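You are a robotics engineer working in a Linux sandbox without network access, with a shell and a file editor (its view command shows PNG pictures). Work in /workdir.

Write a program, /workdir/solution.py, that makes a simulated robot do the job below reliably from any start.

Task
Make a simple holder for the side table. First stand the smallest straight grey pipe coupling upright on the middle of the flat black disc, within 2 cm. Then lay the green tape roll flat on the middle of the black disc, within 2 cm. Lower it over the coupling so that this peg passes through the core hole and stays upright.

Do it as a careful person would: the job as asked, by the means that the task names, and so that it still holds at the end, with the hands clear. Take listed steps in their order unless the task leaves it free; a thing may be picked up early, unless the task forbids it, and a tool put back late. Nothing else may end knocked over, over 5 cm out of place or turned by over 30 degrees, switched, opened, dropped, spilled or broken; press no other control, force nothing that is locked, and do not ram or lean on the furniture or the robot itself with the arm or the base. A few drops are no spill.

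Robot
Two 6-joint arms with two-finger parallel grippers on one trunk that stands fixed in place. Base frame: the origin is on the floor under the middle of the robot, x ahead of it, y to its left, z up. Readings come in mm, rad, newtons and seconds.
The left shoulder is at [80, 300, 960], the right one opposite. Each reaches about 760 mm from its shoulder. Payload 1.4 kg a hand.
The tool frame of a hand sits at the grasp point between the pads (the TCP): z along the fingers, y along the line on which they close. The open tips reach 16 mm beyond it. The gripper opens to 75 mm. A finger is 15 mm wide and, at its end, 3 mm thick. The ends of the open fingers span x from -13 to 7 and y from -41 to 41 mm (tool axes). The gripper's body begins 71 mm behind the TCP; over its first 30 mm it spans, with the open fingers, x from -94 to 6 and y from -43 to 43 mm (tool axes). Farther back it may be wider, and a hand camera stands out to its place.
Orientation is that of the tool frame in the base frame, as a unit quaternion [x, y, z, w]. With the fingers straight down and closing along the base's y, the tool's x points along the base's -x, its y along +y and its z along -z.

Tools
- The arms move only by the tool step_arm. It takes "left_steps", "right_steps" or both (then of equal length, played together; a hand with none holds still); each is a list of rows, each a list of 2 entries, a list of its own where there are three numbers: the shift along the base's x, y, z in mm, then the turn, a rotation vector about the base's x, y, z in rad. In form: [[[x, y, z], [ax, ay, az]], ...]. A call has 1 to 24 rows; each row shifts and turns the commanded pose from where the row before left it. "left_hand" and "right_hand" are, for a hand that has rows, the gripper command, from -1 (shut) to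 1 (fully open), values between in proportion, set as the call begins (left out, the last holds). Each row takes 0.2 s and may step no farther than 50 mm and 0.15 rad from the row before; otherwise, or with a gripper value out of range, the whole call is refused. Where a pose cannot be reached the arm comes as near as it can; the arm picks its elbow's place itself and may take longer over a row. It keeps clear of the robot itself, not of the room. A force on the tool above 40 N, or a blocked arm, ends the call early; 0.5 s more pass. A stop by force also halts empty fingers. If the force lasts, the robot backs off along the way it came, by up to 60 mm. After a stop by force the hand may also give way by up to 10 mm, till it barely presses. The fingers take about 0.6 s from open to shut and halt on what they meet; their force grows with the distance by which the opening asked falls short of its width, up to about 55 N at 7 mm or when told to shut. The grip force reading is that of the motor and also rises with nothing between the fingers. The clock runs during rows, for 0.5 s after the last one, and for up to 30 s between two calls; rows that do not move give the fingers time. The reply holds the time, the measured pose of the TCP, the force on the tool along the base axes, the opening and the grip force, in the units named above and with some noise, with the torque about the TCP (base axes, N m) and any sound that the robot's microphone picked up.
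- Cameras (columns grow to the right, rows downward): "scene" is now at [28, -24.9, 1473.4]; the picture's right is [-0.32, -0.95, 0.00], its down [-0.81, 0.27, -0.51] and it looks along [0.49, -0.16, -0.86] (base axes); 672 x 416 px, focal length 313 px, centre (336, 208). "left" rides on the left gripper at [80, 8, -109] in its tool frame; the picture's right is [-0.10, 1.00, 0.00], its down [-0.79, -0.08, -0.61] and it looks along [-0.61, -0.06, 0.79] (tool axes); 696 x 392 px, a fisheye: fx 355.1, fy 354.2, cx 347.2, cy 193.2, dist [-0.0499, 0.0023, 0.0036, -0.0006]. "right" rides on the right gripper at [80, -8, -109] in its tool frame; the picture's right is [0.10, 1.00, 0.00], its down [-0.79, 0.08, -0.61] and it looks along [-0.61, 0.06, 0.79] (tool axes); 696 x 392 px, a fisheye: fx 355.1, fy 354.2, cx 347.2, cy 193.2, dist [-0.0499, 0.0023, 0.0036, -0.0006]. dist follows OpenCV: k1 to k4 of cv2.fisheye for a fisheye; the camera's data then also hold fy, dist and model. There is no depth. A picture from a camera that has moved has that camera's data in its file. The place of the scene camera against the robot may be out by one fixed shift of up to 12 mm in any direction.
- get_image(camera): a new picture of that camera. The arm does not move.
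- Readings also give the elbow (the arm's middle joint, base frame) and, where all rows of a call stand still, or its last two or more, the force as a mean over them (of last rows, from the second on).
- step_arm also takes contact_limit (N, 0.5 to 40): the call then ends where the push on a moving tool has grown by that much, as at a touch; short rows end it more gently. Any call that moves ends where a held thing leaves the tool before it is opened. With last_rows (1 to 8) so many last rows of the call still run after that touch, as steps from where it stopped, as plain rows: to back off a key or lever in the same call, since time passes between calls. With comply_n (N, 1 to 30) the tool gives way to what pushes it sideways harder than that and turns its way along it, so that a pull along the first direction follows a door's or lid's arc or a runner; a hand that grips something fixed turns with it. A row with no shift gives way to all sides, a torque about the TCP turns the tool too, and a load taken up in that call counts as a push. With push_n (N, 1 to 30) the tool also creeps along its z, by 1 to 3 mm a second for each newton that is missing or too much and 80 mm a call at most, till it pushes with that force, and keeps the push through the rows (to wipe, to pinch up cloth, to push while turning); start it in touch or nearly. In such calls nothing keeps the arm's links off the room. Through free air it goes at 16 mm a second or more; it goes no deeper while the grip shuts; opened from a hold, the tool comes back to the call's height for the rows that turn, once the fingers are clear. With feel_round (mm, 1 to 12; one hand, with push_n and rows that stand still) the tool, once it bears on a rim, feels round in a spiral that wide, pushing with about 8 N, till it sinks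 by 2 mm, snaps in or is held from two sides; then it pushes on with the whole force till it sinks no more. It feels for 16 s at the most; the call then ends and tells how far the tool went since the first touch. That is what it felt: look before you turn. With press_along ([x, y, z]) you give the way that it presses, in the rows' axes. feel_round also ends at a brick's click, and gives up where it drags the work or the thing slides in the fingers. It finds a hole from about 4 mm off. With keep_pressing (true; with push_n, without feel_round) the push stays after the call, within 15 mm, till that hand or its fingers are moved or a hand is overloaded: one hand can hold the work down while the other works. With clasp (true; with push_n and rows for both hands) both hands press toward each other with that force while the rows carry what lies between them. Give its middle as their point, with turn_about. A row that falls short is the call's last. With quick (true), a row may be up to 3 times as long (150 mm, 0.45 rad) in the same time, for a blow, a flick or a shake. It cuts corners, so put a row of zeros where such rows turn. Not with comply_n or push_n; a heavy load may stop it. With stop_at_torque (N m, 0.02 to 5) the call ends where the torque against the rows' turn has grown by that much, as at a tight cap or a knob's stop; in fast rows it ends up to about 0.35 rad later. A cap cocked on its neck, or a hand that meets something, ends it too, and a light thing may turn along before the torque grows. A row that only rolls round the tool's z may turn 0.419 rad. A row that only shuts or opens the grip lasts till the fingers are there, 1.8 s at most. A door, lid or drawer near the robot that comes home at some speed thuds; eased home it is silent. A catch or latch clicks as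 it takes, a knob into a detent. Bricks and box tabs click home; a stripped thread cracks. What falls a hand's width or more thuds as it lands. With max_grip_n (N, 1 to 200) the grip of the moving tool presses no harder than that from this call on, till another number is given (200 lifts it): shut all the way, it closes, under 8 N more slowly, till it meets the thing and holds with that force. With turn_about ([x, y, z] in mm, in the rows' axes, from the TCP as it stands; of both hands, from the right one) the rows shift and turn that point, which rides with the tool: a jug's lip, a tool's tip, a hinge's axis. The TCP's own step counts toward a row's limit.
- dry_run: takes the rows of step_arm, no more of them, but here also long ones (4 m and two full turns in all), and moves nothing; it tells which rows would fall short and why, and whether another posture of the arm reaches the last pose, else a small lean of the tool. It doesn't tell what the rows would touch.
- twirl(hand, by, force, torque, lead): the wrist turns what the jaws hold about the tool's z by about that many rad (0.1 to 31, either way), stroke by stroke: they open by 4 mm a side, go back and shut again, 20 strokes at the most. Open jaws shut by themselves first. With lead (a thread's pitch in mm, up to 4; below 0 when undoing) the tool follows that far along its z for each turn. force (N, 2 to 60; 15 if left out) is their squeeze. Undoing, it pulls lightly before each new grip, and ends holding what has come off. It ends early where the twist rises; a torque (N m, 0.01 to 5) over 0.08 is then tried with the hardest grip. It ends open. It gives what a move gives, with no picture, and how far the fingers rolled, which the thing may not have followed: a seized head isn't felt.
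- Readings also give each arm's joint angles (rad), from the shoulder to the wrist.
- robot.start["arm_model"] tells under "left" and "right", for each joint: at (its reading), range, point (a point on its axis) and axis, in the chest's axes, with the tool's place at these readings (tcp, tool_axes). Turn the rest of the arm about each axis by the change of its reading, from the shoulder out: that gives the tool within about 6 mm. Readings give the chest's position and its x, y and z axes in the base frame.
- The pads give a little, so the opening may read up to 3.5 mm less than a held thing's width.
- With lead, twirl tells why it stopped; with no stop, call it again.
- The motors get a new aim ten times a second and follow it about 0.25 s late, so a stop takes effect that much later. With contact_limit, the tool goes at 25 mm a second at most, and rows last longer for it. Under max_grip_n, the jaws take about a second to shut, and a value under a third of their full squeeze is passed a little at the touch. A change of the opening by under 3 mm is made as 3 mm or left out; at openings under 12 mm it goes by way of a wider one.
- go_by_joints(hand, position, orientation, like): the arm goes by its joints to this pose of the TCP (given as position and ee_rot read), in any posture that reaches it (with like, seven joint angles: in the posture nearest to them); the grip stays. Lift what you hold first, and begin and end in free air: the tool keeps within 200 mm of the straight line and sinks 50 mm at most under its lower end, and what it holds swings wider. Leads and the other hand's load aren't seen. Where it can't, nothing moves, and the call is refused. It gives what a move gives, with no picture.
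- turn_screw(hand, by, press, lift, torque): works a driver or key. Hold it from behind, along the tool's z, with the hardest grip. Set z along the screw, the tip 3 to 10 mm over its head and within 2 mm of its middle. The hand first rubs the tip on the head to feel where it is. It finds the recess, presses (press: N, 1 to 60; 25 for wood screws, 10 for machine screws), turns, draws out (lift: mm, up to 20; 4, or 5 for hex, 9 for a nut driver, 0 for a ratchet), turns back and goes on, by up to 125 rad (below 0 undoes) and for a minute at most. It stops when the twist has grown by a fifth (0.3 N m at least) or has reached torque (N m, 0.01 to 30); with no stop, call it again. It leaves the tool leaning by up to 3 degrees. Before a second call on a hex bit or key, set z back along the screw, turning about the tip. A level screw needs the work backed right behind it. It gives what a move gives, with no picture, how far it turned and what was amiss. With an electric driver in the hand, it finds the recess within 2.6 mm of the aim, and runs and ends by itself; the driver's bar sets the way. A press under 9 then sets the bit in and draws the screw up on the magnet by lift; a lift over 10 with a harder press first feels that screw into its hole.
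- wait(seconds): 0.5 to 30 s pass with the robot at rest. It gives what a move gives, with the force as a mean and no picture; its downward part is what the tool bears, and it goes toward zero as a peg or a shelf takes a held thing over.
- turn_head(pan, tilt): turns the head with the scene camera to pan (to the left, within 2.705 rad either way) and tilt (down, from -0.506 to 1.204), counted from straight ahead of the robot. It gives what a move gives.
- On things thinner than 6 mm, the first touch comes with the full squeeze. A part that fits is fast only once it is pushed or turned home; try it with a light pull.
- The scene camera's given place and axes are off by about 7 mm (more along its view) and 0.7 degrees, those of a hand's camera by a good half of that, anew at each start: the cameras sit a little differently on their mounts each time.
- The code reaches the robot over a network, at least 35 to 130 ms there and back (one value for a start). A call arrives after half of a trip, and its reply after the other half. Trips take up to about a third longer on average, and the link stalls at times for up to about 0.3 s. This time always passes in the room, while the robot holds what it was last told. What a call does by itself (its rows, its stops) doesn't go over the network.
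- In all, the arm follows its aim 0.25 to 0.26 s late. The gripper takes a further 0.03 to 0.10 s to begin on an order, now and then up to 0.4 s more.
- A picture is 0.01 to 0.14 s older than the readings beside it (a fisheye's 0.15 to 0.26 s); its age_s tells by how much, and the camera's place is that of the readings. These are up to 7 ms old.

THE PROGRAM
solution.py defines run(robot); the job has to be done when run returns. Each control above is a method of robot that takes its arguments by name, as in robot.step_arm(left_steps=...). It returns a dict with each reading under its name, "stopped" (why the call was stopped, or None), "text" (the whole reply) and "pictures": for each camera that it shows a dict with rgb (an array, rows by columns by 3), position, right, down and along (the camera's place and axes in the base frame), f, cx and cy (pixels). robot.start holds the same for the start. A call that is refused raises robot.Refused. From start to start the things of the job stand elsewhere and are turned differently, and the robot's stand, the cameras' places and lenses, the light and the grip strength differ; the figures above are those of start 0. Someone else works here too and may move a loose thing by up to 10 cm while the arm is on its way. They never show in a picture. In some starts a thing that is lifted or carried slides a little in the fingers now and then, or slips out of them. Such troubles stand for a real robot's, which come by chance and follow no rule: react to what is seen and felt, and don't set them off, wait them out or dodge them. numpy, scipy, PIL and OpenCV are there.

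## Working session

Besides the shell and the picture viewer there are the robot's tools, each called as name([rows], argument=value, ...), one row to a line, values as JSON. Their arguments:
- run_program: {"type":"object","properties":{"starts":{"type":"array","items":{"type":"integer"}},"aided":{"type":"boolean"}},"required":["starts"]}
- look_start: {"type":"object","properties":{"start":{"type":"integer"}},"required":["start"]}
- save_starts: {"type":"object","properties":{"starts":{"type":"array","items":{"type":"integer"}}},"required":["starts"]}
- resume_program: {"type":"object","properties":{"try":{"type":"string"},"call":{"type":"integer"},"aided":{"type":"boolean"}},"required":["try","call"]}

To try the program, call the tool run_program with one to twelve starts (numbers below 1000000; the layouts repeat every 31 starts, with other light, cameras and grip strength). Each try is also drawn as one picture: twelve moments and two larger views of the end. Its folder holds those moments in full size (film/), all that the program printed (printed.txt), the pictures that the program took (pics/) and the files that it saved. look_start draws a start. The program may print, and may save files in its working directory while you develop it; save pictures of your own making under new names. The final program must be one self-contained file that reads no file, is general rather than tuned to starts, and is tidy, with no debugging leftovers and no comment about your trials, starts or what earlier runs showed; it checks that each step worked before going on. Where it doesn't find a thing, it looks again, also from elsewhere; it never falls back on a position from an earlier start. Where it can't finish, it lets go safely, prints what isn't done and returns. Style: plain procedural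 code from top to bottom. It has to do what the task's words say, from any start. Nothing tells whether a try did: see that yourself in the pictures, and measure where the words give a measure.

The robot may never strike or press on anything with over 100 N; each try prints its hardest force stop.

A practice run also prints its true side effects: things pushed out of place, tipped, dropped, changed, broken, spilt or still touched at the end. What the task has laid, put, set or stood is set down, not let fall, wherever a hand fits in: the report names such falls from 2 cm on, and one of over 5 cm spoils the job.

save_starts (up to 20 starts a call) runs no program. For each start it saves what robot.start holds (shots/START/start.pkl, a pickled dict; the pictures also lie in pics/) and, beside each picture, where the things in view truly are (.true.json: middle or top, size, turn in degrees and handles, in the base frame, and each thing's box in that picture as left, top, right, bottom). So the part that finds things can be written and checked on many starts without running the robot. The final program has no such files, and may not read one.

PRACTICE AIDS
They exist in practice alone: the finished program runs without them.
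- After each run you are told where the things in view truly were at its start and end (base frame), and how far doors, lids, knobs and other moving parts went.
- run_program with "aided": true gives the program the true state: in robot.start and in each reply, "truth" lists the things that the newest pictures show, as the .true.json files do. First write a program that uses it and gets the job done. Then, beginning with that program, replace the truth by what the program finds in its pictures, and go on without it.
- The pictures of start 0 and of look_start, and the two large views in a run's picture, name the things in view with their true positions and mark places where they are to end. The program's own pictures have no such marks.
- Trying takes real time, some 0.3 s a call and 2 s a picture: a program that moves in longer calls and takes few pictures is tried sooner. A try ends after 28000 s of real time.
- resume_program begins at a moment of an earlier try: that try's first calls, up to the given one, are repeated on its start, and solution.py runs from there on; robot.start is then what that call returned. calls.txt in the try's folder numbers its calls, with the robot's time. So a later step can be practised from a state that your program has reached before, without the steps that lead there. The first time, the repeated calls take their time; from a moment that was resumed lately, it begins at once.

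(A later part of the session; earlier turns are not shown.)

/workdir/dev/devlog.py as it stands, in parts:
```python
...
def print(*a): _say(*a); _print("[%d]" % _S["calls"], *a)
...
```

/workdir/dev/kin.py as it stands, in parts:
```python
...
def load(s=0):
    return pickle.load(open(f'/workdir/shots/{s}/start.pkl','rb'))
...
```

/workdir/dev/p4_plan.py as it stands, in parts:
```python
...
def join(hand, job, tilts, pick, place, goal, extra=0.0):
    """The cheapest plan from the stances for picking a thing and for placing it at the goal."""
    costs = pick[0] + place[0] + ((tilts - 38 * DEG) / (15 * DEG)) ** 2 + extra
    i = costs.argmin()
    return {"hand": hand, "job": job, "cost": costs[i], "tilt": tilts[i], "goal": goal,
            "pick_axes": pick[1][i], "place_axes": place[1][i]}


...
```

run_program(starts=[91,122,57,58,59,61,62,63,64,65,66,67], aided=true)

```text
start 91: the program ran to its end; ended at 314 s after 230 calls; force stops 0; side effects: none; picture: runs/015_start91/film.png
truly, at the start (base frame, mm): pipe coupling middle [644.0, 126.0, 880.0], turned -16.0 degrees; reactor disc middle [758.0, -104.0, 863.0], turned 127.0 degrees; insulating tape middle [585.0, -334.0, 869.0], turned 173.0 degrees; thread tape middle [730.0, -352.0, 868.0], turned -180.0 degrees
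truly, at the end (base frame, mm): pipe coupling middle [748.0, -108.0, 886.0], turned -49.0 degrees; reactor disc middle [758.0, -104.0, 863.0], turned 127.0 degrees; insulating tape middle [746.0, -108.0, 876.0], turned -168.0 degrees
[20] PLAN left shift peg cost 6.5 tilt 44 [646. 128.] -> [525. -50.]
[29] Setback: the peg isn't seen where it was.
[43] PLAN left shift peg cost 10.4 tilt 60 [738. 136.] -> [ 526. -150.]
[111] PLAN right stand peg cost 6.5 tilt 62 [ 531. -154.] -> [ 747. -107.]
[166] PLAN right thread roll cost 18.2 tilt 60 [ 585. -336.] -> [ 748. -109.]
[230] Done: the coupling stands on the middle of the disc, with the roll around it.
[230] cpu 43 pics 42

start 122: the program ran to its end; ended at 315 s after 236 calls; force stops 0; side effects: none; picture: runs/015_start122/film.png
truly, at the start (base frame, mm): pipe coupling middle [644.0, 126.0, 880.0], turned -16.0 degrees; reactor disc middle [758.0, -104.0, 863.0], turned 127.0 degrees; insulating tape middle [585.0, -334.0, 869.0], turned 173.0 degrees; thread tape middle [730.0, -352.0, 868.0], turned -180.0 degrees
truly, at the end (base frame, mm): pipe coupling middle [748.0, -108.0, 886.0], turned -55.0 degrees; reactor disc middle [758.0, -104.0, 863.0], turned 127.0 degrees; insulating tape middle [748.0, -108.0, 876.0], turned -167.0 degrees
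[20] PLAN left shift peg cost 6.5 tilt 42 [645. 129.] -> [530. -50.]
[32] Setback: the peg isn't seen where it was.
[45] PLAN left shift peg cost 6.6 tilt 38 [626. 212.] -> [532.   0.]
[108] PLAN right stand peg cost 6.4 tilt 62 [537.  -7.] -> [ 748. -109.]
[163] PLAN right thread roll cost 16.1 tilt 60 [ 586. -336.] -> [ 748. -109.]
[236] Done: the coupling stands on the middle of the disc, with the roll around it.
[236] cpu 47 pics 43

start 57: the program ran to its end; ended at 480 s after 234 calls; force stops 0; side effects: none; picture: runs/015_start57/film.png
truly, at the start (base frame, mm): pipe coupling middle [535.0, 159.0, 880.0], turned 98.0 degrees; reactor disc middle [652.0, 68.0, 863.0], turned 80.0 degrees; insulating tape middle [715.0, -69.0, 869.0], turned -175.0 degrees; thread tape middle [730.0, -175.0, 868.0], turned -180.0 degrees; parts tray middle [720.0, 570.0, 915.0], turned -177.0 degrees; pipe elbow middle [786.0, 495.0, 883.0], turned -167.0 degrees; pipe coupling middle [691.0, 629.0, 892.0], turned -176.0 degrees
truly, at the end (base frame, mm): pipe coupling middle [654.0, 67.0, 886.0], turned 93.0 degrees; reactor disc middle [652.0, 68.0, 863.0], turned 80.0 degrees; insulating tape middle [766.0, -81.0, 869.0], turned -177.0 degrees
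[19] PLAN left stand peg cost 0.4 tilt 46 [534. 148.] -> [646.  50.]
[79] PLAN right thread roll cost 7.2 tilt 56 [720. -71.] -> [649.  52.]
[97] Setback: the right hand doesn't get to its place.
[113] Setback: no hand can move the roll as needed.
[125] Setback: no hand can move the roll as needed.
[137] Setback: no hand can move the roll as needed.
[149] Setback: no hand can move the roll as needed.
[161] Setback: no hand can move the roll as needed.
[173] Setback: no hand can move the roll as needed.
[185] Setback: no hand can move the roll as needed.
[197] Setback: no hand can move the roll as needed.
[209] Setback: no hand can move the roll as needed.
[221] Setback: no hand can move the roll as needed.
[233] Setback: no hand can move the roll as needed.
[234] Not done: the roll doesn't lie around the coupling.
[234] cpu 108 pics 51

start 58: the program ran to its end; ended at 1067 s after 632 calls; force stops 0; side effects: insulating tape on the floor; insulating tape was dropped, not set down; insulating tape doesn't lie flat; picture: runs/015_start58/film.png
truly, at the start (base frame, mm): pipe coupling middle [594.0, 135.0, 880.0], turned 85.0 degrees; reactor disc middle [574.0, -96.0, 863.0], turned -42.0 degrees; insulating tape middle [698.0, -254.0, 869.0], turned 28.0 degrees; thread tape middle [730.0, -367.0, 868.0], turned -180.0 degrees; parts tray middle [720.0, 570.0, 915.0], turned -177.0 degrees
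truly, at the end (base frame, mm): pipe coupling middle [575.0, -97.0, 886.0], turned 66.0 degrees; reactor disc middle [574.0, -96.0, 863.0], turned -42.0 degrees; insulating tape middle [231.0, -117.0, 31.0], turned 52.0 degrees
[20] PLAN left stand peg cost 0.3 tilt 46 [593. 125.] -> [574. -91.]
[74] PLAN right thread roll cost 0.5 tilt 48 [ 700. -251.] -> [575. -92.]
[105] Setback: the right hand was stopped: stopped in row 4 (right hand): the held thing left the tool; the commanded pose is now the measured one.
[158] Setback: the roll isn't found.
[205] Setback: the roll isn't found.
[252] Setback: the roll isn't found.
[299] Setback: the roll isn't found.
[346] Setback: the roll isn't found.
[393] Setback: the roll isn't found.
[440] Setback: the roll isn't found.
[487] Setback: the roll isn't found.
[537] Setback: the roll isn't found.
[584] Setback: the roll isn't found.
[631] Setback: the roll isn't found.
[632] Not done: the roll doesn't lie around the coupling.
[632] cpu 140 pics 154

start 59: the program ran to its end; ended at 671 s after 464 calls; force stops 0; side effects: none; picture: runs/015_start59/film.png
truly, at the start (base frame, mm): pipe coupling middle [571.0, 259.0, 880.0], turned -179.0 degrees; reactor disc middle [654.0, 86.0, 863.0], turned -19.0 degrees; insulating tape middle [618.0, -233.0, 869.0], turned -100.0 degrees; thread tape middle [780.0, -199.0, 868.0], turned -180.0 degrees
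truly, at the end (base frame, mm): pipe coupling middle [655.0, 86.0, 886.0], turned 116.0 degrees; reactor disc middle [654.0, 86.0, 863.0], turned -19.0 degrees; insulating tape middle [658.0, 85.0, 876.0], turned -133.0 degrees
[19] PLAN left stand peg cost 0.4 tilt 46 [574. 261.] -> [655.  83.]
[45] Setback: the left hand was stopped: stopped in row 4 (left hand): the held thing left the tool; the commanded pose is now the measured one.
[62] PLAN left stand peg cost 1.4 tilt 46 [592. 178.] -> [656.  84.]
[121] PLAN right shift roll cost 0.6 tilt 38 [ 620. -234.] -> [577. -50.]
[146] Setback: the right hand was stopped: stopped in row 5 (right hand): the held thing left the tool; the commanded pose is now the measured one.
[164] PLAN right shift roll cost 0.6 tilt 38 [ 626. -175.] -> [ 578. -100.]
[185] Setback: the right hand was stopped: stopped in row 2 (right hand): the held thing left the tool; the commanded pose is now the measured one.
[204] PLAN right shift roll cost 0.6 tilt 38 [ 625. -170.] -> [ 577. -100.]
[269] PLAN left thread roll cost 0.7 tilt 50 [583. -98.] -> [654.  83.]
[290] Setback: the left hand was stopped: stopped in row 6 (left hand): the held thing left the tool; the commanded pose is now the measured one.
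[309] PLAN left thread roll cost 3.1 tilt 48 [570. -23.] -> [654.  83.]
[331] Setback: the left hand was stopped: stopped in row 4 (left hand): the held thing left the tool; the commanded pose is now the measured one.
[349] PLAN left thread roll cost 8.8 tilt 56 [568.  37.] -> [655.  83.]
[370] Setback: the left hand was stopped: stopped in row 5 (left hand): the held thing left the tool; the commanded pose is now the measured one.
[388] PLAN left thread roll cost 2.8 tilt 48 [557.  86.] -> [654.  82.]
[464] Done: the coupling stands on the middle of the disc, with the roll around it.
[464] cpu 78 pics 84

start 61: the program ran to its end; ended at 210 s after 163 calls; force stops 0; side effects: none; picture: runs/015_start61/film.png
truly, at the start (base frame, mm): pipe coupling middle [661.0, 253.0, 880.0], turned 8.0 degrees; reactor disc middle [558.0, -5.0, 863.0], turned -118.0 degrees; insulating tape middle [592.0, -253.0, 869.0], turned -127.0 degrees; thread tape middle [761.0, -250.0, 868.0], turned -180.0 degrees
truly, at the end (base frame, mm): pipe coupling middle [563.0, -5.0, 886.0], turned -17.0 degrees; reactor disc middle [558.0, -5.0, 863.0], turned -118.0 degrees; insulating tape middle [564.0, -4.0, 876.0], turned -101.0 degrees
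[20] PLAN left stand peg cost 0.0 tilt 40 [662. 257.] -> [560.  -8.]
[83] PLAN right thread roll cost 0.0 tilt 38 [ 594. -264.] -> [562. -12.]
[163] Done: the coupling stands on the middle of the disc, with the roll around it.
[163] cpu 26 pics 28

start 62: the program ran to its end; ended at 956 s after 599 calls; force stops 0; side effects: insulating tape on the floor; insulating tape was dropped, not set down; insulating tape was let fall 81 cm into its place; picture: runs/015_start62/film.png
truly, at the start (base frame, mm): pipe coupling middle [640.0, 51.0, 880.0], turned 164.0 degrees; reactor disc middle [542.0, -119.0, 863.0], turned -95.0 degrees; insulating tape middle [530.0, -340.0, 869.0], turned -176.0 degrees; thread tape middle [730.0, -396.0, 868.0], turned -180.0 degrees
truly, at the end (base frame, mm): pipe coupling middle [545.0, -118.0, 886.0], turned 135.0 degrees; reactor disc middle [542.0, -119.0, 863.0], turned -95.0 degrees; insulating tape middle [447.0, -150.0, 9.0], turned -139.0 degrees
[20] PLAN left stand peg cost 0.4 tilt 46 [643.  61.] -> [ 540. -106.]
[30] Setback: the peg isn't seen where it was.
[44] PLAN left stand peg cost 3.1 tilt 60 [698.  20.] -> [ 540. -106.]
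[103] PLAN right thread roll cost 0.0 tilt 38 [ 533. -330.] -> [ 541. -105.]
[127] Setback: the right hand was stopped: stopped in row 3 (right hand): the held thing left the tool; the commanded pose is now the measured one.
[145] PLAN right thread roll cost 0.0 tilt 38 [ 528. -328.] -> [ 541. -103.]
[171] Setback: the right hand was stopped: stopped in row 5 (right hand): the held thing left the tool; the commanded pose is now the measured one.
[189] PLAN right thread roll cost 0.0 tilt 38 [ 515. -277.] -> [ 541. -104.]
[215] Setback: the right hand was stopped: stopped in row 5 (right hand): the held thing left the tool; the commanded pose is now the measured one.
[269] Setback: the roll isn't found.
[316] Setback: the roll isn't found.
[363] Setback: the roll isn't found.
[410] Setback: the roll isn't found.
[457] Setback: the roll isn't found.
[504] Setback: the roll isn't found.
[551] Setback: the roll isn't found.
[598] Setback: the roll isn't found.
[599] Not done: the roll doesn't lie around the coupling.
[599] cpu 118 pics 136

start 63: the program ran to its end; ended at 278 s after 219 calls; force stops 0; side effects: none; picture: runs/015_start63/film.png
truly, at the start (base frame, mm): pipe coupling middle [583.0, 218.0, 880.0], turned -79.0 degrees; reactor disc middle [687.0, -82.0, 863.0], turned 97.0 degrees; insulating tape middle [630.0, -377.0, 869.0], turned -43.0 degrees; thread tape middle [730.0, -336.0, 868.0], turned -180.0 degrees
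truly, at the end (base frame, mm): pipe coupling middle [690.0, -83.0, 886.0], turned -113.0 degrees; reactor disc middle [687.0, -82.0, 863.0], turned 97.0 degrees; insulating tape middle [690.0, -82.0, 876.0], turned -18.0 degrees
[20] PLAN left shift peg cost 2.0 tilt 38 [583. 221.] -> [534. -50.]
[77] PLAN right stand peg cost 2.0 tilt 58 [542. -59.] -> [689. -89.]
[136] PLAN right thread roll cost 4.8 tilt 56 [ 631. -378.] -> [690. -90.]
[219] Done: the coupling stands on the middle of the disc, with the roll around it.
[219] cpu 36 pics 38

start 64: the program ran to its end; ended at 203 s after 149 calls; force stops 0; side effects: none; picture: runs/015_start64/film.png
truly, at the start (base frame, mm): pipe coupling middle [635.0, 209.0, 880.0], turned -144.0 degrees; reactor disc middle [646.0, 67.0, 863.0], turned -100.0 degrees; insulating tape middle [538.0, -100.0, 869.0], turned -35.0 degrees; thread tape middle [730.0, -167.0, 868.0], turned -180.0 degrees
truly, at the end (base frame, mm): pipe coupling middle [653.0, 64.0, 886.0], turned -175.0 degrees; reactor disc middle [646.0, 67.0, 863.0], turned -100.0 degrees; insulating tape middle [652.0, 65.0, 876.0], turned -17.0 degrees
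[19] PLAN left stand peg cost 0.3 tilt 46 [637. 204.] -> [646.  55.]
[77] PLAN left thread roll cost 0.5 tilt 48 [ 542. -111.] -> [650.  54.]
[149] Done: the coupling stands on the middle of the disc, with the roll around it.
[149] cpu 24 pics 29

start 65: the program ran to its end; ended at 200 s after 154 calls; force stops 0; side effects: none; picture: runs/015_start65/film.png
truly, at the start (base frame, mm): pipe coupling middle [559.0, 143.0, 880.0], turned -121.0 degrees; reactor disc middle [715.0, -154.0, 863.0], turned 1.0 degrees; insulating tape middle [724.0, -284.0, 869.0], turned 28.0 degrees; thread tape middle [730.0, -422.0, 868.0], turned -180.0 degrees; parts tray middle [720.0, 570.0, 915.0], turned -177.0 degrees; pipe elbow middle [786.0, 495.0, 883.0], turned -167.0 degrees; pipe coupling middle [691.0, 629.0, 892.0], turned -176.0 degrees
truly, at the end (base frame, mm): pipe coupling middle [714.0, -154.0, 886.0], turned -151.0 degrees; reactor disc middle [715.0, -154.0, 863.0], turned 1.0 degrees; insulating tape middle [713.0, -153.0, 876.0], turned 58.0 degrees
[20] PLAN right stand peg cost 1.2 tilt 54 [559. 154.] -> [ 713. -148.]
[80] PLAN right thread roll cost 3.5 tilt 54 [ 725. -286.] -> [ 714. -150.]
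[154] Done: the coupling stands on the middle of the disc, with the roll around it.
[154] cpu 23 pics 29

start 66: the program ran to its end; ended at 250 s after 182 calls; force stops 0; side effects: none; picture: runs/015_start66/film.png
truly, at the start (base frame, mm): pipe coupling middle [573.0, 306.0, 880.0], turned 147.0 degrees; reactor disc middle [674.0, 149.0, 863.0], turned 2.0 degrees; insulating tape middle [519.0, -66.0, 869.0], turned 144.0 degrees; thread tape middle [730.0, -179.0, 868.0], turned -180.0 degrees; parts tray middle [720.0, 570.0, 915.0], turned -177.0 degrees; pipe elbow middle [786.0, 495.0, 883.0], turned -167.0 degrees; pipe coupling middle [691.0, 629.0, 892.0], turned -176.0 degrees
truly, at the end (base frame, mm): pipe coupling middle [675.0, 147.0, 886.0], turned 132.0 degrees; reactor disc middle [674.0, 149.0, 863.0], turned 2.0 degrees; insulating tape middle [676.0, 148.0, 876.0], turned 170.0 degrees
[19] PLAN left stand peg cost 0.7 tilt 50 [575. 301.] -> [674. 141.]
[28] Setback: the peg isn't seen where it was.
[40] PLAN left stand peg cost 0.6 tilt 50 [532. 218.] -> [673. 141.]
[102] PLAN left thread roll cost 0.9 tilt 52 [520. -70.] -> [675. 142.]
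[182] Done: the coupling stands on the middle of the disc, with the roll around it.
[182] cpu 24 pics 34

start 67: the program ran to its end; ended at 200 s after 158 calls; force stops 0; side effects: none; picture: runs/015_start67/film.png
truly, at the start (base frame, mm): pipe coupling middle [544.0, 370.0, 880.0], turned -82.0 degrees; reactor disc middle [703.0, 285.0, 863.0], turned -145.0 degrees; insulating tape middle [653.0, 79.0, 869.0], turned 79.0 degrees; thread tape middle [730.0, -35.0, 868.0], turned -180.0 degrees
truly, at the end (base frame, mm): pipe coupling middle [705.0, 285.0, 886.0], turned -91.0 degrees; reactor disc middle [703.0, 285.0, 863.0], turned -145.0 degrees; insulating tape middle [704.0, 285.0, 876.0], turned 101.0 degrees
[19] PLAN left stand peg cost 0.9 tilt 52 [543. 375.] -> [705. 291.]
[78] PLAN left thread roll cost 1.1 tilt 54 [656.  85.] -> [705. 289.]
[158] Done: the coupling stands on the middle of the disc, with the roll around it.
[158] cpu 23 pics 27
```

```bash
cd /workdir/runs/015_start58; grep "scene" dev.txt | head -2 | cut -c1-200; awk '/PLAN/{c++} c>=2' dev.txt | cut -c1-200 | sed -n 18,48p; echo ------; cd ../015_start62; grep "scene" dev.txt | head -7 | cut -c1-200;  awk '/PLAN/{c++} c>=3' dev.txt | grep -A9 "^carry" | cut -c1-200 | head -50
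```

```text
scene {'disc': array([ 589.3, -105.3,  862.7]), 'edge': 490.0, 'roll': array([ 714. , -263.6,  862.7]), 'peg': array([608.1, 124.8, 862.7]), 'clutter': 211}
scene {'disc': array([ 588.8, -105.2,  863.2]), 'edge': 490.0, 'roll': array([ 712.4, -262.3,  863.2]), 'peg': array([ 592.9, -106. ,  863.2]), 'clutter': 192}
  pic 19 roll foot [ 700.4 -255.9  859.1] moved [-0.6  0.4  1.2] lean [-1.  -1.9] share 0.79 50 err [ 2.1 -1.7 -0.4] tilt 0
    95 t135 r cmd [0. 0. 0.]  at [696.0, -256.9, 876.8] F [-1. -0.  1.] g 60.8 
carry call 95
    96 t136 r cmd [-9.  -0.9 32.1] [1.  1.9 0. ] at [681.6, -258.4, 883.5] F [ 0.  1. -2.] g 60.8 
    97 t137 r cmd [ 5.4  0.6 25.4] [ 0.1 -2.4 -0.4] at [689.5, -257.4, 915.0] F [-1.  0. -2.] g 60.8 
  pic 20 roll foot [ 692.6 -257.2  896.4] moved [-0.9 -0.2 -1. ] lean [-0.6  1.6] share 0.93 63 err [ 2.9 -2.1 -1.1] tilt 2
  load in tool [11.5 -0.3 15.1] [-74.7   2.5 -66.5] slack 22 tilt 46.7
    100 t141 r cmd [-67.6  43.3  -5.4] [ 0.7 -1.6  5.6] at [622.3, -218.8, 914.8] F [ 6.  0. -1.] g 60.2 
    101 t143 r cmd [-67.3  48.   -5. ] [-0.4  0.2  6.9] at [557.5, -168.5, 913.0] F [5. 1. 0.] g 58.9 
    102 t145 r cmd [-69.5  41.2  -3.2] [-0.2  0.2  5.9] at [488.6, -126.9, 911.5] F [ 3.  0. -1.] g 58.9 
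  pic 21 roll foot [ 490.4 -125.6  879. ] moved [ -1.3  -0.1 -13.8] lean [2.1 1.2] share 0.99 67 err [ 3.6  1.1 -1.6] tilt 3
  load in tool [22.6 -0.1 23.4] [-74.6  -2.5 -66.5] slack 186 tilt 48.0
  pic 21 disc foot [576.6 -92.6 859. ] moved [ 2.6 -1.  -0.1] lean [-0.7 -0.6] share 0.72 44 err [2.6 3.5 0.1] tilt 0
    105 t148 r cmd [25.4 10.  46.7] [-2.9 -1.8 -0.6] at [513.5, -117.1, 965.8] F [-2. -0. -1.] g 32.0 stopped in row 4 (right hand): the held thing left the tool; the commanded pose is now the measure
Setback: the right hand was stopped: stopped in row 4 (right hand): the held thing left the tool; the commanded pose is now the measured one.
recover call 105
let_go call 108
    109 t157 r cmd [0. 0. 0.]  at [513.6, -117.3, 965.9] F [-1. -1. -1.] g 74.9 
    110 t158 r cmd [ 0.  0. 12.]  at [511.1, -118.5, 968.5] F [ 0. -0. -2.] g 74.9 
    111 t159 r cmd [-32.7 -12.5  40. ]  at [484.5, -129.7, 1012.7] F [ 1.  1. -0.] g 74.9 
    112 t163 r cmd [-224.5 -270.3  -19.2] [  2.5  41.1 -46.4] at [255.1, -398.4, 996.4] F [-0.  1. -1.] g 74.9 
scene {'disc': array([ 590.4, -101.7,  864.9]), 'edge': 494.0, 'peg': array([ 593.2, -103.6,  864.9]), 'clutter': 203}
scene {'disc': array([ 587.6, -109.5,  862. ]), 'edge': 490.0, 'peg': array([ 589.5, -109.4,  862. ]), 'clutter': 204}
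scene {'disc': array([ 589.1, -105.4,  863. ]), 'edge': 490.0, 'peg': array([ 594.1, -107.4,  863. ]), 'clutter': 185}
    119 t172 r cmd [222.9 254.6  -2.9] [ -0.7 -15.1  46.9] at [476.0, -148.7, 997.0] F [-6. -3. -3.] g 74.9 
    120 t174 r cmd [0. 0. 0.]  at [476.0, -148.6, 997.1] F [-5. -2. -3.] g 74.9 
  pic 25 disc foot [573.4 -90.9 858.3] moved [-16.9  10.9  -0.1] lean [0.6 0.6] share 0.94 119 err [-0.5  5.1 -0.6] tilt 0
  pic 25 roll foot [579.7 -75.  864.7] moved [ 4.9 17.4  0. ] lean [ 0. -0.] share 0.05 4 err [348.7  42.  843.2] tilt 90
  pic 25 peg foot [575.5 -93.  865. ] moved [ 0.7 -0.6  0.3] lean [0.1 0. ] share 0.61 54 err [ 0.5  4.  -1.4] tilt 0
  pic 25 peg foot [575.5 -92.7 865.1] moved [ 0.7 -0.4  0.4] lean [0.7 0.1] share 0.64 56 err [ 0.5  4.  -1.3] tilt 0
inspected right lean [-0.6 -0.9  0.7] top 858.7 mount [  78.5   -8.8 -108.8] 82.0
------
scene {'disc': array([ 548.9, -114.8,  864.9]), 'edge': 482.0, 'roll': array([ 539.1, -336.6,  864.9]), 'peg': array([647.5,  57.3, 864.9]), 'clutter': 153}
scene {'disc': array([ 549.2, -114.4,  866.9]), 'edge': 486.0, 'roll': array([ 538.9, -336.5,  866.9]), 'peg': array([700.9,  11. , 866.9]), 'clutter': 118}
scene {'disc': array([ 549.1, -114.4,  867.3]), 'edge': 482.0, 'roll': array([ 538.6, -336.4,  867.3]), 'peg': array([ 553.2, -113.3,  867.3]), 'clutter': 110}
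scene {'disc': array([ 547.1, -115.9,  863.9]), 'edge': 482.0, 'roll': array([ 532.6, -337.3,  863.9]), 'peg': array([ 550.4, -115. ,  863.9]), 'clutter': 117}
scene {'disc': array([ 548.8, -114.7,  865. ]), 'edge': 482.0, 'roll': array([ 521.9, -284.8,  865. ]), 'peg': array([ 552.4, -112.9,  865. ]), 'clutter': 141}
scene {'disc': array([ 549.2, -114.4,  867.1]), 'edge': 482.0, 'peg': array([ 552.1, -112.6,  867.1]), 'clutter': 118}
scene {'disc': array([ 547.2, -115.8,  863.9]), 'edge': 482.0, 'peg': array([ 551.2, -113.6,  863.9]), 'clutter': 117}
carry call 126
    127 t184 r cmd [ 0.  -0.8 32. ] [ 2.4  0.  -0. ] at [526.4, -343.4, 901.5] F [-1.  1. -0.] g 2.1 stopped in row 3 (right hand): the held thing left the tool; the commanded pose is now the measured
Setback: the right hand was stopped: stopped in row 3 (right hand): the held thing left the tool; the commanded pose is now the measured one.
recover call 127
let_go call 130
    131 t192 r cmd [0. 0. 0.]  at [526.5, -343.0, 901.7] F [ 0.  1. -1.] g 75.0 
    132 t193 r cmd [ 0.  0. 12.]  at [523.8, -342.7, 905.3] F [-1.  1. -2.] g 75.0 
    133 t194 r cmd [-35.  -0.  40.]  at [495.1, -342.5, 952.1] F [4. 0. 0.] g 75.0 
    134 t195 r cmd [ 0.   0.  41.6]  at [490.9, -342.1, 986.4] F [ 1.  0. -2.] g 75.0 
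    135 t198 r cmd [-230.9  -57.9    7.3] [  4.4  26.1 -22. ] at [264.4, -399.3, 1002.2] F [-2.  0. -1.] g 75.0 
--
carry call 166
    167 t239 r cmd [ 0.  -0.7 32. ] [2.3 0.  0. ] at [520.3, -344.2, 900.4] F [ 0.  0. -3.] g 59.6 
    168 t240 r cmd [ 2.9 -0.1  8.7]  at [524.3, -344.7, 910.9] F [-1.  0. -3.] g 59.6 
  pic 32 roll foot [ 528.6 -344.7  892.7] moved [-0.  0. -0.] lean [-0.3  0.8] share 0.93 78 err [ 1.7 -2.7 -0.8] tilt 2
  load in tool [ 7.8 -0.4 17.2] [-61.7   4.2 -78.6] slack 138 tilt 37.4
    171 t244 r cmd [-35.6 102.6  -2.1] [ 0.4 -0.8 12.7] at [492.9, -247.6, 914.0] F [-1. -1.  1.] g 0.0 stopped in row 5 (right hand): the held thing left the tool; the commanded pose is now the measu
Setback: the right hand was stopped: stopped in row 5 (right hand): the held thing left the tool; the commanded pose is now the measured one.
recover call 171
let_go call 174
    175 t253 r cmd [0. 0. 0.]  at [492.9, -247.9, 914.1] F [0. 0. 0.] g 75.0 
--
carry call 210
    211 t299 r cmd [ 0.  -0.6 32.3] [ 2.   0.1 -0. ] at [508.6, -291.7, 902.7] F [-0.  1. -2.] g 59.4 
  pic 40 roll foot [ 512.2 -291.2  884.4] moved [0.1 0.1 0.1] lean [-0.1  0.9] share 0.88 74 err [ 2.3 -2.2 -1.1] tilt 2
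  load in tool [ 8.3 -0.2 16.7] [-61.5   3.2 -78.8] slack 157 tilt 37.1
    214 t302 r cmd [-27.2  76.    6.5] [ 0.2 -0.9  9.4] at [484.7, -216.5, 914.3] F [5. 0. 1.] g 59.4 
    215 t304 r cmd [-30.1  76.8  -5. ] [-0.4  0.1  9.8] at [453.1, -138.5, 910.7] F [-1. -1. -1.] g 37.2 stopped in row 5 (right hand): the held thing left the tool; the commanded pose is now the meas
Setback: the right hand was stopped: stopped in row 5 (right hand): the held thing left the tool; the commanded pose is now the measured one.
recover call 215
let_go call 218
    219 t312 r cmd [0. 0. 0.]  at [453.1, -138.7, 910.6] F [-0. -1. -0.] g 74.8 
```

```bash
cd /workdir/runs/015_start57; awk '/PLAN/{c++} c>=2' dev.txt | cut -c1-240 | sed -n 1,45p
```

```text
PLAN right thread roll cost 7.2 tilt 56 [720. -71.] -> [649.  52.]
pick_up call 79
    80 t114 r cmd [129.6  50.2  -2.7] [  9.5 -29.    1.1] at [642.9, -98.7, 1002.5] F [-1.  0.  2.] g 75.0 
    81 t115 r cmd [0. 0. 0.]  at [642.8, -98.7, 1002.3] F [-1. -0.  2.] g 75.0 
    82 t117 r cmd [ -3.9  -0.6 -67.7]  at [642.1, -98.7, 934.7] F [0. 0. 2.] g 75.0 
  pic 16 roll foot [751.3 -75.2 865.4] moved [31.3 -3.9  3.9] lean [ 0.6 -0.5] share 0.97 66 err [-14.8   5.7   5.9] tilt 0
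    85 t120 r cmd [ 79.8  13.3 -18.3] [ 1.  -1.9  0.1] at [720.4, -84.3, 913.7] F [-10.  -3.  -1.] g 75.0 
  pic 17 roll foot [766.  -79.8 867. ] moved [14.7 -4.7  1.5] lean [0.7 0.1] share 0.84 57 err [0.  1.  7.5] tilt 0
    88 t122 r cmd [ 38.9   2.2 -13. ] [ 3.  -7.9 -0.1] at [758.9, -79.0, 912.8] F [-13.  -4.   2.] g 75.0 
    89 t123 r cmd [  0.4  -3.2 -12.1]  at [759.2, -79.1, 913.2] F [8. 3. 8.] g 75.0 
    90 t124 r cmd [ 0.  -2.2 -8.8]  at [758.6, -79.8, 913.5] F [ 5.  4. 10.] g 75.0 
    91 t125 r cmd [ 0.4 -1.7 -9. ]  at [758.9, -80.3, 912.9] F [ 5.  3. 14.] g 75.0 
    92 t126 r cmd [ 0.2 -1.4 -8.6]  at [758.8, -80.6, 913.0] F [ 4.  3. 14.] g 75.0 
  pic 18 roll foot [767.2 -78.9 864.3] moved [ 1.2  0.9 -2.6] lean [1.  0.4] share 0.99 67 err [1.3 1.9 4.8] tilt 0
    95 t128 r cmd [  1.7  -0.6 -26.8] [-1.3  1.1 -0.2] at [765.0, -79.6, 915.8] F [-11.  -2.  18.] g 75.0 
    96 t130 r cmd [ -4.5  -1.6 -29.6] [-1.2  2.8 -0.4] at [768.0, -79.9, 914.0] F [-3.  1. 23.] g 75.0 
    97 t131 r cmd [ -5.2  -0.9 -19.5] [-1.   2.4 -0. ] at [770.6, -79.0, 915.7] F [-7. -0. 24.] g 75.0 
Setback: the right hand doesn't get to its place.
    98 t133 r cmd [-57.3 -17.8  80.9]  at [708.2, -103.5, 885.0] F [12.  4.  3.] g 75.0 
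    99 t134 r cmd [  5.1   6.7 111.6] [ 2.8 -5.8  0.1] at [699.8, -105.2, 959.6] F [ 2.  0. -1.] g 75.0 
    100 t136 r cmd [ 9.5  5.9 25.9] [ 2.1 -5.2 -0.1] at [708.8, -99.4, 981.3] F [ 1. -0. -1.] g 75.0 
    101 t136 r cmd [ 3.2  1.8 10.7]  at [713.9, -97.4, 1007.5] F [-3. -1. -2.] g 75.0 
    102 t142 r cmd [-453.9 -302.6  -10.9] [  4.5  62.1 -41.2] at [262.1, -399.4, 997.6] F [ 3.  1. -0.] g 75.0 
scene {'disc': array([658.5,  72.2, 854.9]), 'edge': 482.0, 'roll': array([770.7, -76.4, 854.9]), 'peg': array([662.2,  71.9, 854.9]), 'clutter': 156}
    105 t147 l cmd [ 254.  -275.2    3.4] [  0.4 -15.5 -46.4] at [516.3, 126.8, 1003.2] F [-6.  3. -4.] g 75.0 
    106 t149 l cmd [0. 0. 0.]  at [516.3, 126.7, 1003.3] F [-6.  2. -2.] g 75.0 
  pic 20 disc foot [647.5  53.  864.4] moved [-11.  -19.2  -0. ] lean [-0.1 -0.2] share 0.95 120 err [ -4.5 -15.    5.5] tilt 0
  pic 20 roll foot [647.1  53.3 869.9] moved [0. 0. 0.] lean [0. 0.] share 0.00 0 err [-118.9  134.3   10.4] tilt 0
  pic 20 peg foot [648.9  52.2 869.9] moved [ 1.7 -1.1  0. ] lean [-0. -0.] share 0.73 64 err [ -5.2 -14.8   3.5] tilt 0
  pic 20 peg foot [648.9  52.2 869.9] moved [ 1.8 -1.1  0. ] lean [ 0.  -0.1] share 0.74 65 err [ -5.1 -14.8   3.5] tilt 0
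inspected left lean [ 0.3  2.2 -1.2] top 863.9 mount [  81.8   11.3 -112.4] 82.0
    109 t158 l cmd [-256.3  273.3   -4.4] [-0.6 15.2 46.5] at [263.3, 398.8, 994.7] F [ 5. -0.  3.] g 75.0 
    110 t162 r cmd [267.  236.7  -1. ] [ -1.9 -15.   42.9] at [525.4, -163.5, 999.9] F [-6. -2. -4.] g 75.0 
    111 t164 r cmd [0. 0. 0.]  at [525.4, -163.4, 1000.0] F [-6. -2. -3.] g 75.0 
  pic 21 roll foot [771.8 -84.8 859.1] moved [12.4 10.4 -2.5] lean [-0.3 -1. ] share 0.98 82 err [ 5.6 -3.8 -0.4] tilt 0
Setback: no hand can move the roll as needed.
    114 t173 r cmd [-265.5 -236.6   -3.4] [  1.9  15.6 -42.3] at [262.7, -401.6, 992.7] F [ 3. -1.  1.] g 75.0 
scene {'disc': array([660.8,  65.2, 856.3]), 'edge': 486.0, 'roll': array([772.3, -83.7, 856.3]), 'peg': array([663.6,  64.6, 856.3]), 'clutter': 155}
    117 t179 l cmd [ 248.5 -275.4    4.2] [  0.5 -15.7 -46.9] at [507.1, 123.8, 1003.1] F [-6.  2. -2.] g 75.0 
    118 t180 l cmd [0. 0. 0.]  at [507.1, 123.7, 1003.1] F [-6.  3. -3.] g 75.0 
  pic 23 disc foot [647.7  53.  863.9] moved [-13.1 -12.2   0. ] lean [ 0.2 -0. ] share 0.94 118 err [ -4.3 -15.    5. ] tilt 0
  pic 23 roll foot [647.6  52.6 870. ] moved [0. 0. 0.] lean [0. 0.] share 0.00 0 err [-118.4  133.6   10.5] tilt 0
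  pic 23 peg foot [649.1  51.6 870.2] moved [ 1.5 -1.   0.2] lean [ 0. -0.] share 0.69 61 err [ -4.9 -15.4   3.8] tilt 0
  pic 23 peg foot [649.1  51.7 870.2] moved [ 1.5 -0.9  0.2] lean [ 0.3 -0.1] share 0.69 61 err [ -4.9 -15.4   3.8] tilt 0
inspected left lean [ 0.5  2.1 -1.3] top 864.0 mount [  81.8   11.3 -112.4] 82.0
```

View /workdir/runs/015_start58/film.png

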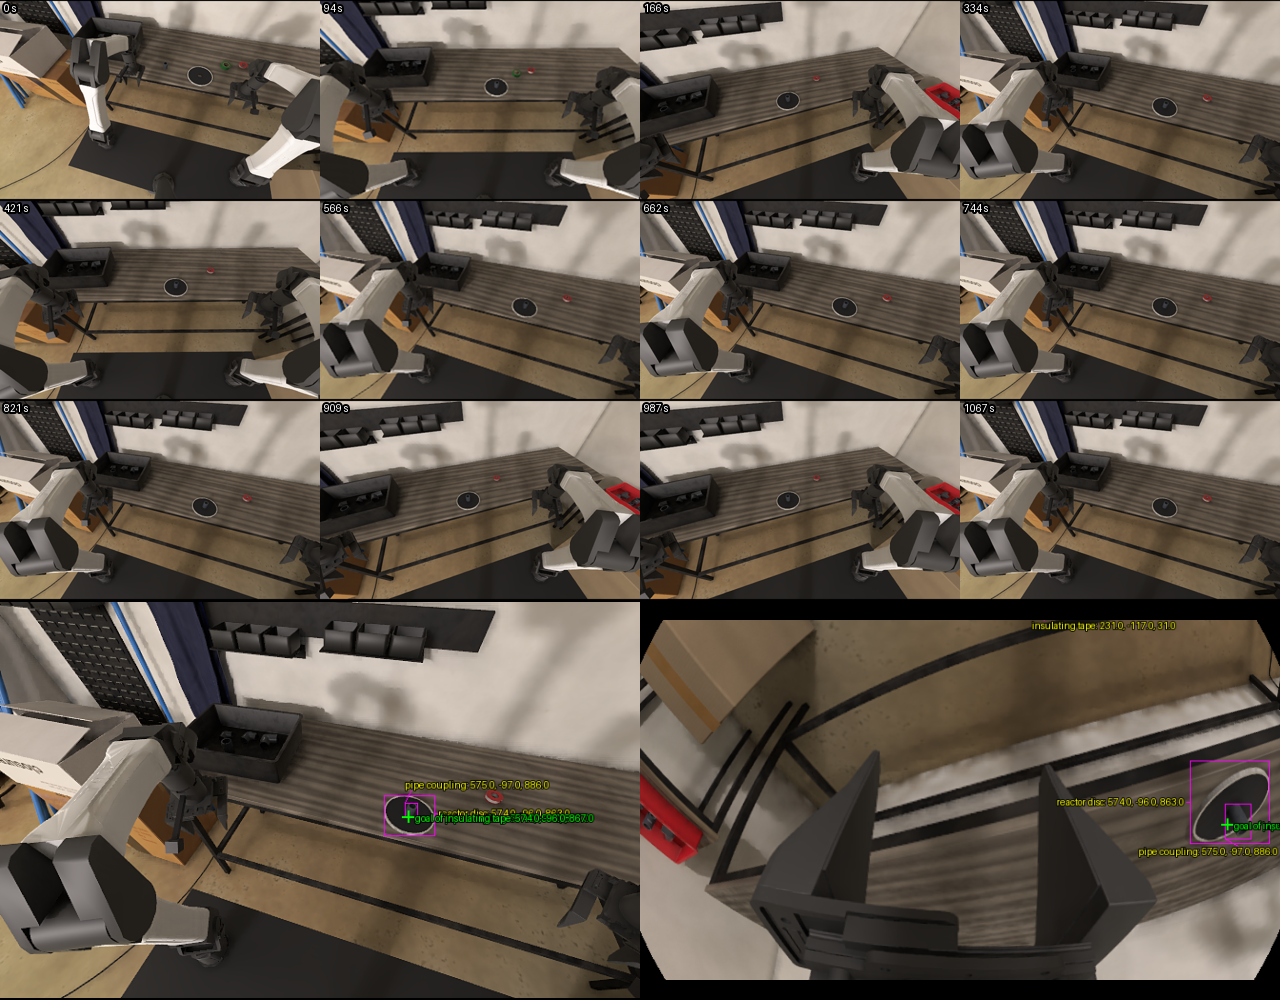

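```bash
cd /workdir/dev; ls ../shots | wc -l; ls ../shots/3 ../shots/3/pics; python3 - <<'E'
import json,glob,numpy as np
rng=np.random.default_rng(0)
tot={'insulating tape':[], 'pipe coupling':[]}
for s in range(31):
    fs=glob.glob(f'/workdir/shots/{s}/pics/*scene*.true.json')
    if not fs: print('none',s); continue
    T=json.load(open(fs[0])); T=T if isinstance(T,list) else T.get('things',T)
    row=[s]
    for t in T:
        if t['name'] in tot and max(t['size'])!=56 or t['name']=='reactor disc':
            c=np.array(t['centre'][:2],float)
            r=lambda p:np.minimum(np.hypot(p[...,0]-60,p[...,1]-300),np.hypot(p[...,0]-60,p[...,1]+300))
            row+= [t['name'][:4],c.round().tolist(),int(r(c))]
            if t['name'] in tot:
                a=rng.uniform(0,6.28,4000);d=rng.uniform(40,100,4000);p=c+np.c_[np.cos(a),np.sin(a)]*d[:,None]
                tot[t['name']].append(r(p))
    print(*row)
for k,v in tot.items():
    v=np.concatenate(v);print(k,[(x,round((v>x).mean(),3)) for x in (700,710,720,730,740,750,760,780)])
E
```

```text
31
../shots/3:
pics
start.pkl

../shots/3/pics:
000_left.json
000_left.png
000_left.true.json
000_right.json
000_right.png
000_right.true.json
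000_scene.json
000_scene.png
000_scene.true.json
0 pipe [640.0, 51.0] 631 reac [542.0, -119.0] 514 insu [530.0, -340.0] 471
1 pipe [583.0, 218.0] 529 reac [687.0, -82.0] 663 insu [630.0, -377.0] 575
2 pipe [635.0, 209.0] 582 reac [646.0, 67.0] 630 insu [538.0, -100.0] 518
3 pipe [559.0, 143.0] 523 reac [715.0, -154.0] 671 insu [724.0, -284.0] 664
4 pipe [573.0, 306.0] 513 reac [674.0, 149.0] 632 insu [519.0, -66.0] 515
5 pipe [544.0, 370.0] 489 reac [703.0, 285.0] 643 insu [653.0, 79.0] 632
6 pipe [623.0, 276.0] 563 reac [581.0, 79.0] 565 insu [710.0, -96.0] 681
7 pipe [535.0, 165.0] 493 reac [687.0, 106.0] 656 insu [595.0, -234.0] 539
8 pipe [697.0, 205.0] 644 reac [631.0, 67.0] 616 insu [585.0, -229.0] 529
9 pipe [603.0, 124.0] 570 reac [718.0, -30.0] 711 insu [552.0, -197.0] 502
10 pipe [587.0, 255.0] 528 reac [647.0, 79.0] 627 insu [681.0, -161.0] 636
11 pipe [523.0, 45.0] 528 reac [747.0, -164.0] 700 insu [520.0, -214.0] 467
12 pipe [670.0, 65.0] 653 reac [572.0, -112.0] 545 insu [559.0, -329.0] 499
13 pipe [531.0, 155.0] 492 reac [732.0, 94.0] 702 insu [572.0, -263.0] 513
14 pipe [649.0, 377.0] 594 reac [741.0, 180.0] 691 insu [603.0, -3.0] 618
15 pipe [604.0, 56.0] 596 reac [706.0, -108.0] 673 insu [686.0, -353.0] 628
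16 pipe [532.0, 168.0] 490 reac [685.0, 73.0] 664 insu [572.0, -81.0] 556
17 pipe [592.0, 325.0] 532 reac [643.0, 150.0] 601 insu [555.0, -111.0] 529
18 pipe [544.0, 145.0] 508 reac [735.0, 75.0] 711 insu [563.0, -114.0] 536
19 pipe [573.0, 409.0] 524 reac [575.0, 172.0] 530 insu [516.0, 33.0] 528
20 pipe [512.0, 228.0] 457 reac [719.0, 47.0] 705 insu [560.0, -251.0] 502
21 pipe [669.0, 362.0] 612 reac [620.0, 214.0] 566 insu [550.0, -81.0] 536
22 pipe [603.0, 133.0] 568 reac [597.0, -73.0] 583 insu [574.0, -316.0] 514
23 pipe [602.0, 368.0] 546 reac [630.0, 181.0] 582 insu [592.0, -20.0] 601
24 pipe [556.0, 324.0] 496 reac [606.0, 187.0] 557 insu [687.0, -56.0] 672
25 pipe [662.0, 281.0] 602 reac [661.0, -56.0] 648 insu [587.0, -248.0] 529
26 pipe [535.0, 159.0] 495 reac [652.0, 68.0] 635 insu [715.0, -69.0] 694
27 pipe [594.0, 135.0] 558 reac [574.0, -96.0] 553 insu [698.0, -254.0] 639
28 pipe [571.0, 259.0] 512 reac [654.0, 86.0] 631 insu [618.0, -233.0] 562
29 pipe [644.0, 126.0] 609 reac [758.0, -104.0] 724 insu [585.0, -334.0] 526
30 pipe [661.0, 253.0] 602 reac [558.0, -5.0] 578 insu [592.0, -253.0] 534
insulating tape [(700, np.float64(0.066)), (710, np.float64(0.051)), (720, np.float64(0.038)), (730, np.float64(0.026)), (740, np.float64(0.018)), (750, np.float64(0.011)), (760, np.float64(0.006)), (780, np.float64(0.001))]
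pipe coupling [(700, np.float64(0.017)), (710, np.float64(0.011)), (720, np.float64(0.006)), (730, np.float64(0.003)), (740, np.float64(0.001)), (750, np.float64(0.0)), (760, np.float64(0.0)), (780, np.float64(0.0))]
```

```bash
cd /workdir/dev; cat > t_slide.py <<'E'
import glob,re,numpy as np,sys
np.set_printoptions(suppress=True,precision=1,linewidth=200)
# per carry: depth of the load's top above the finger's lower edge at each look, and how it ended
num=lambda s:np.array([float(x) for x in re.findall(r'-?\d+\.?\d*',s)])
D={'peg':[],'roll':[]}
for run in sorted(sum([glob.glob('/workdir/runs/%s*'%p) for p in sys.argv[1:]],[])):
    try: L=open(run+'/dev.txt').read().split('\n')
    except: continue
    cur=None;out=[]
    for l in L:
        if l.startswith('PLAN'):
            kind='roll' if ' roll ' in l else 'fallen' if 'fallen' in l else 'peg';cur=[kind,[],''];out.append(cur)
        elif 'load in tool' in l and cur:
            v=num(l);f,a=v[:3],v[3:6]/100
            H={'roll':19,'peg':39.2,'fallen':28}[cur[0]]
            # height along the axis at which the axis leaves the finger (x<=6, z<=16.4)
            t=max((6.0-f[0])/a[0],(16.4-f[2])/a[2]);cur[1].append(H-t)
        elif 'Setback' in l and cur: cur[2]='OUT' if 'left the tool' in l or 'in the fingers' in l else 'sb';cur=None
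    for c in out:
        if c[1] and c[0] in D: D[c[0]].append(c[1][0])
    if any(c[2]=='OUT' or (c[1] and np.ptp(c[1])>2.5) for c in out):
        print(run[14:],' | '.join('%s %s %s'%(c[0],' '.join('%.0f'%x for x in c[1]),c[2]) for c in out if c[1] or c[2]=='OUT'))
for k,v in D.items(): print(k,len(v),np.percentile(v,[0,5,25,50,75,95,100]))
E
python3 t_slide.py 011 012 013 014 015
```

```text
011_start7 peg 19 19 19 19  | roll  OUT | roll 6 6 6 6 6 6 6 
012_start25 peg 17 16 17 17  | roll  OUT | roll 8 OUT | roll -1 -1 -1 -1 -1 -1 -1 -1 
012_start28 peg 19 19 18 18  | roll 14 OUT | roll 7 OUT | roll 12 OUT | roll 8 7 8 7 8 8 7 
012_start30 peg 18 OUT | fallen 17 9 9  | peg 18 17 18 17  | roll 10 10 10 10 10 10 10 sb | roll 10 7 4 4 4 4 sb | roll 14 14 14 11 12 12 sb | roll 6 5 5 5 5 5 sb | roll 18 13 13 13 11 5 sb
012_start31 peg 20 OUT | peg 18 18 18 18  | roll 17 16 16 17 16 16 15 
013_start24 peg 18 18 16 18 17 OUT | peg 17 16 16 15  | roll 10 1  | roll 9 8 9 9 9 8 
013_start30 peg 17 6 6 6  | roll 14 -2 -2 -2 -2 -2 -2 
013_start44 peg 17 17 17 17  | roll 12 12  | roll 7 OUT | roll 2 3 2 2 3 3 3 2 2 2 2 
014_start52 peg 19 20 19 17  | roll 12 13 10 10 10 10 
014_start55 peg 16 16 16 16  | roll 11 6  | roll 1 1 1 1 1 1 
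015_start58 peg 21 21 20 21  | roll 12 -3 OUT
015_start59 peg 20 OUT | peg 18 18 18 18  | roll 7 OUT | roll  OUT | roll 9 9  | roll 12 OUT | roll 14 OUT | roll 7 OUT | roll 10 11 11 11 11 10 
015_start61 peg 18 18 18 18  | roll 10 9 10 10 7 4 
015_start62 peg 13 13 12 13  | roll  OUT | roll 16 OUT | roll 15 OUT
015_start65 peg 17 17 17 17  | roll 12 7 8 8 7 7 
peg 68 [12.9 15.1 16.5 17.9 19.3 21.5 24.4]
roll 81 [-2.3  3.2  7.1  9.  11.9 14.6 18.1]
```

```bash
cd /workdir/runs; for r in 012_start25 013_start30 014_start55 013_start44 013_start24; do echo == $r; awk '/PLAN/{p=($0~/roll/)} p' $r/dev.txt | grep -A8 "^carry" | grep "pic\|load in\| g " | sed 's/cmd.*at/at/; s/err.*//' | cut -c1-130 | tail -7; done; cat 01[1345]*/dev.txt | awk '/^carry/{c=1} c&&/pic .* roll foot/{print; c=0} c&&/pic .* peg/{c=0}' | sed 's/.*moved \[\([^]]*\)\].*/\1/' | awk '{print $3}' | sort -n | tr '\n' ' '
```

```text
== 012_start25
    184 t270 r at [579.1, -167.0, 912.1] F [ 2.  0. -1.] g 58.7 
  pic 35 roll foot [ 585.1 -164.9  880.8] moved [  0.1   0.4 -11. ] lean [ 1.3 -0.9] share 0.96 65 
  load in tool [22.  -0.  23.3] [-80.3   0.  -59.7] slack 148 tilt 54.6
    187 t273 r at [573.2, -86.3, 934.8] F [-5. -1. -2.] g 58.7 
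    188 t274 r at [570.9, -85.4, 922.9] F [-3. -3. -1.] g 58.7 
  pic 36 roll foot [576.1 -83.1 891. ] moved [ 0.2  0.2 -0.3] lean [-0.3  0.6] share 0.93 63 
  load in tool [22.1  0.1 23.7] [-80.7  -0.1 -59.1] slack 121 tilt 53.1
== 013_start30
    99 t138 r at [588.1, -249.9, 916.9] F [-0. -0. -2.] g 59.3 
  pic 20 roll foot [ 592.2 -249.4  897.6] moved [-0.1  0.1  0.1] lean [ 0.3 -0.3] share 0.92 77 
  load in tool [ 9.4  0.1 17.6] [-63.5  -0.1 -77.3] slack 95 tilt 39.7
    102 t141 r at [553.8, -186.5, 918.6] F [ 9.  1. -0.] g 58.9 
    103 t142 r at [516.5, -123.1, 914.2] F [ 5.  1. -1.] g 58.9 
    104 t143 r at [480.6, -55.6, 916.8] F [ 1.  0. -1.] g 58.9 
  pic 21 roll foot [484.7 -53.  883.2] moved [  0.7   0.6 -14.1] lean [ 3.2 -4.2] share 0.93 78 
== 014_start55
    163 t227 l at [533.7, -51.5, 917.2] F [-9.  7. -3.] g 58.8 
  pic 31 roll foot [536.9 -54.  886. ] moved [  0.2  -0.2 -12.7] lean [-0.6 -0.6] share 0.95 80 
  load in tool [16.3 -0.1 27.8] [-58.8   0.6 -80.9] slack 25 tilt 36.9
    168 t232 l at [527.1, 29.3, 925.0] F [ 6. -3. -2.] g 58.8 
    169 t234 l at [522.4, 117.3, 928.0] F [ 1. -1.  0.] g 58.8 
    170 t235 l at [517.5, 200.5, 926.8] F [ 3. -1.  0.] g 58.8 
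  pic 32 roll foot [520.5 200.1 894.8] moved [-0.3  0.2  0.2] lean [-0.1  0.1] share 0.93 78 
== 013_start44
  pic 45 roll foot [634.1 100.  893.9] moved [-0.5 -0.2 -0.1] lean [0.2 0. ] share 0.88 60 
  load in tool [17.9 -0.4 17.4] [-71.9   1.  -69.5] slack 51 tilt 45.9
    240 t338 l at [635.9, 122.7, 904.7] F [-0. -1. -2.] g 59.3 
    241 t339 l at [637.2, 122.0, 916.5] F [-3. -0. -4.] g 59.3 
  pic 46 roll foot [637.2 121.6 891.4] moved [ 0.2 -0.1 -0.1] lean [-0.1  0.3] share 0.88 60 
  load in tool [17.8 -0.5 17.6] [-71.6   1.1 -69.8] slack 55 tilt 45.5
  pic 46 disc foot [733.2  94.  871. ] moved [-0.4  1.1  8. ] lean [-0.4 -0.3] share 0.78 40 
== 013_start24
    291 t372 l at [546.9, -54.4, 918.0] F [ 6. -6. -1.] g 59.8 
  pic 50 roll foot [547.8 -56.2 896.1] moved [-0.5  0.2  0.1] lean [-0.2 -0.4] share 0.90 76 
  load in tool [12.6 -0.1 17.6] [-63.8  -0.6 -77. ] slack 30 tilt 40.1
    296 t377 l at [538.0, 29.7, 918.8] F [ 5. -4.  0.] g 59.8 
    297 t378 l at [530.3, 117.8, 917.1] F [ 5. -1.  0.] g 59.8 
    298 t380 l at [522.1, 205.1, 915.4] F [ 5. -2. -1.] g 59.8 
  pic 51 roll foot [522.9 204.9 894. ] moved [-0.7  0.2  0.2] lean [0.  0.3] share 0.92 77 
-12.7 -7.9 -6.5 -4.1 -2.6 -1.2 -1. -0.3 -0.1 -0.1 -0. -0. -0. -0. -0. 0. 0. 0. 0. 0. 0.1 0.1 0.1 0.1 0.1 0.1 0.1 0.1 0.1 0.1 0.1 0.1 0.1 0.1 0.1 0.1 0.1 0.2 0.2 0.2 0.2 0.2 0.2 0.2 0.2 0.2 0.3 0.3 0.3 0.3 0.4 0.4 0.4 0.4 0.4 0.4 0.4 0.4 0.5 0.5 0.6 0.7 0.7 1.2 
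```

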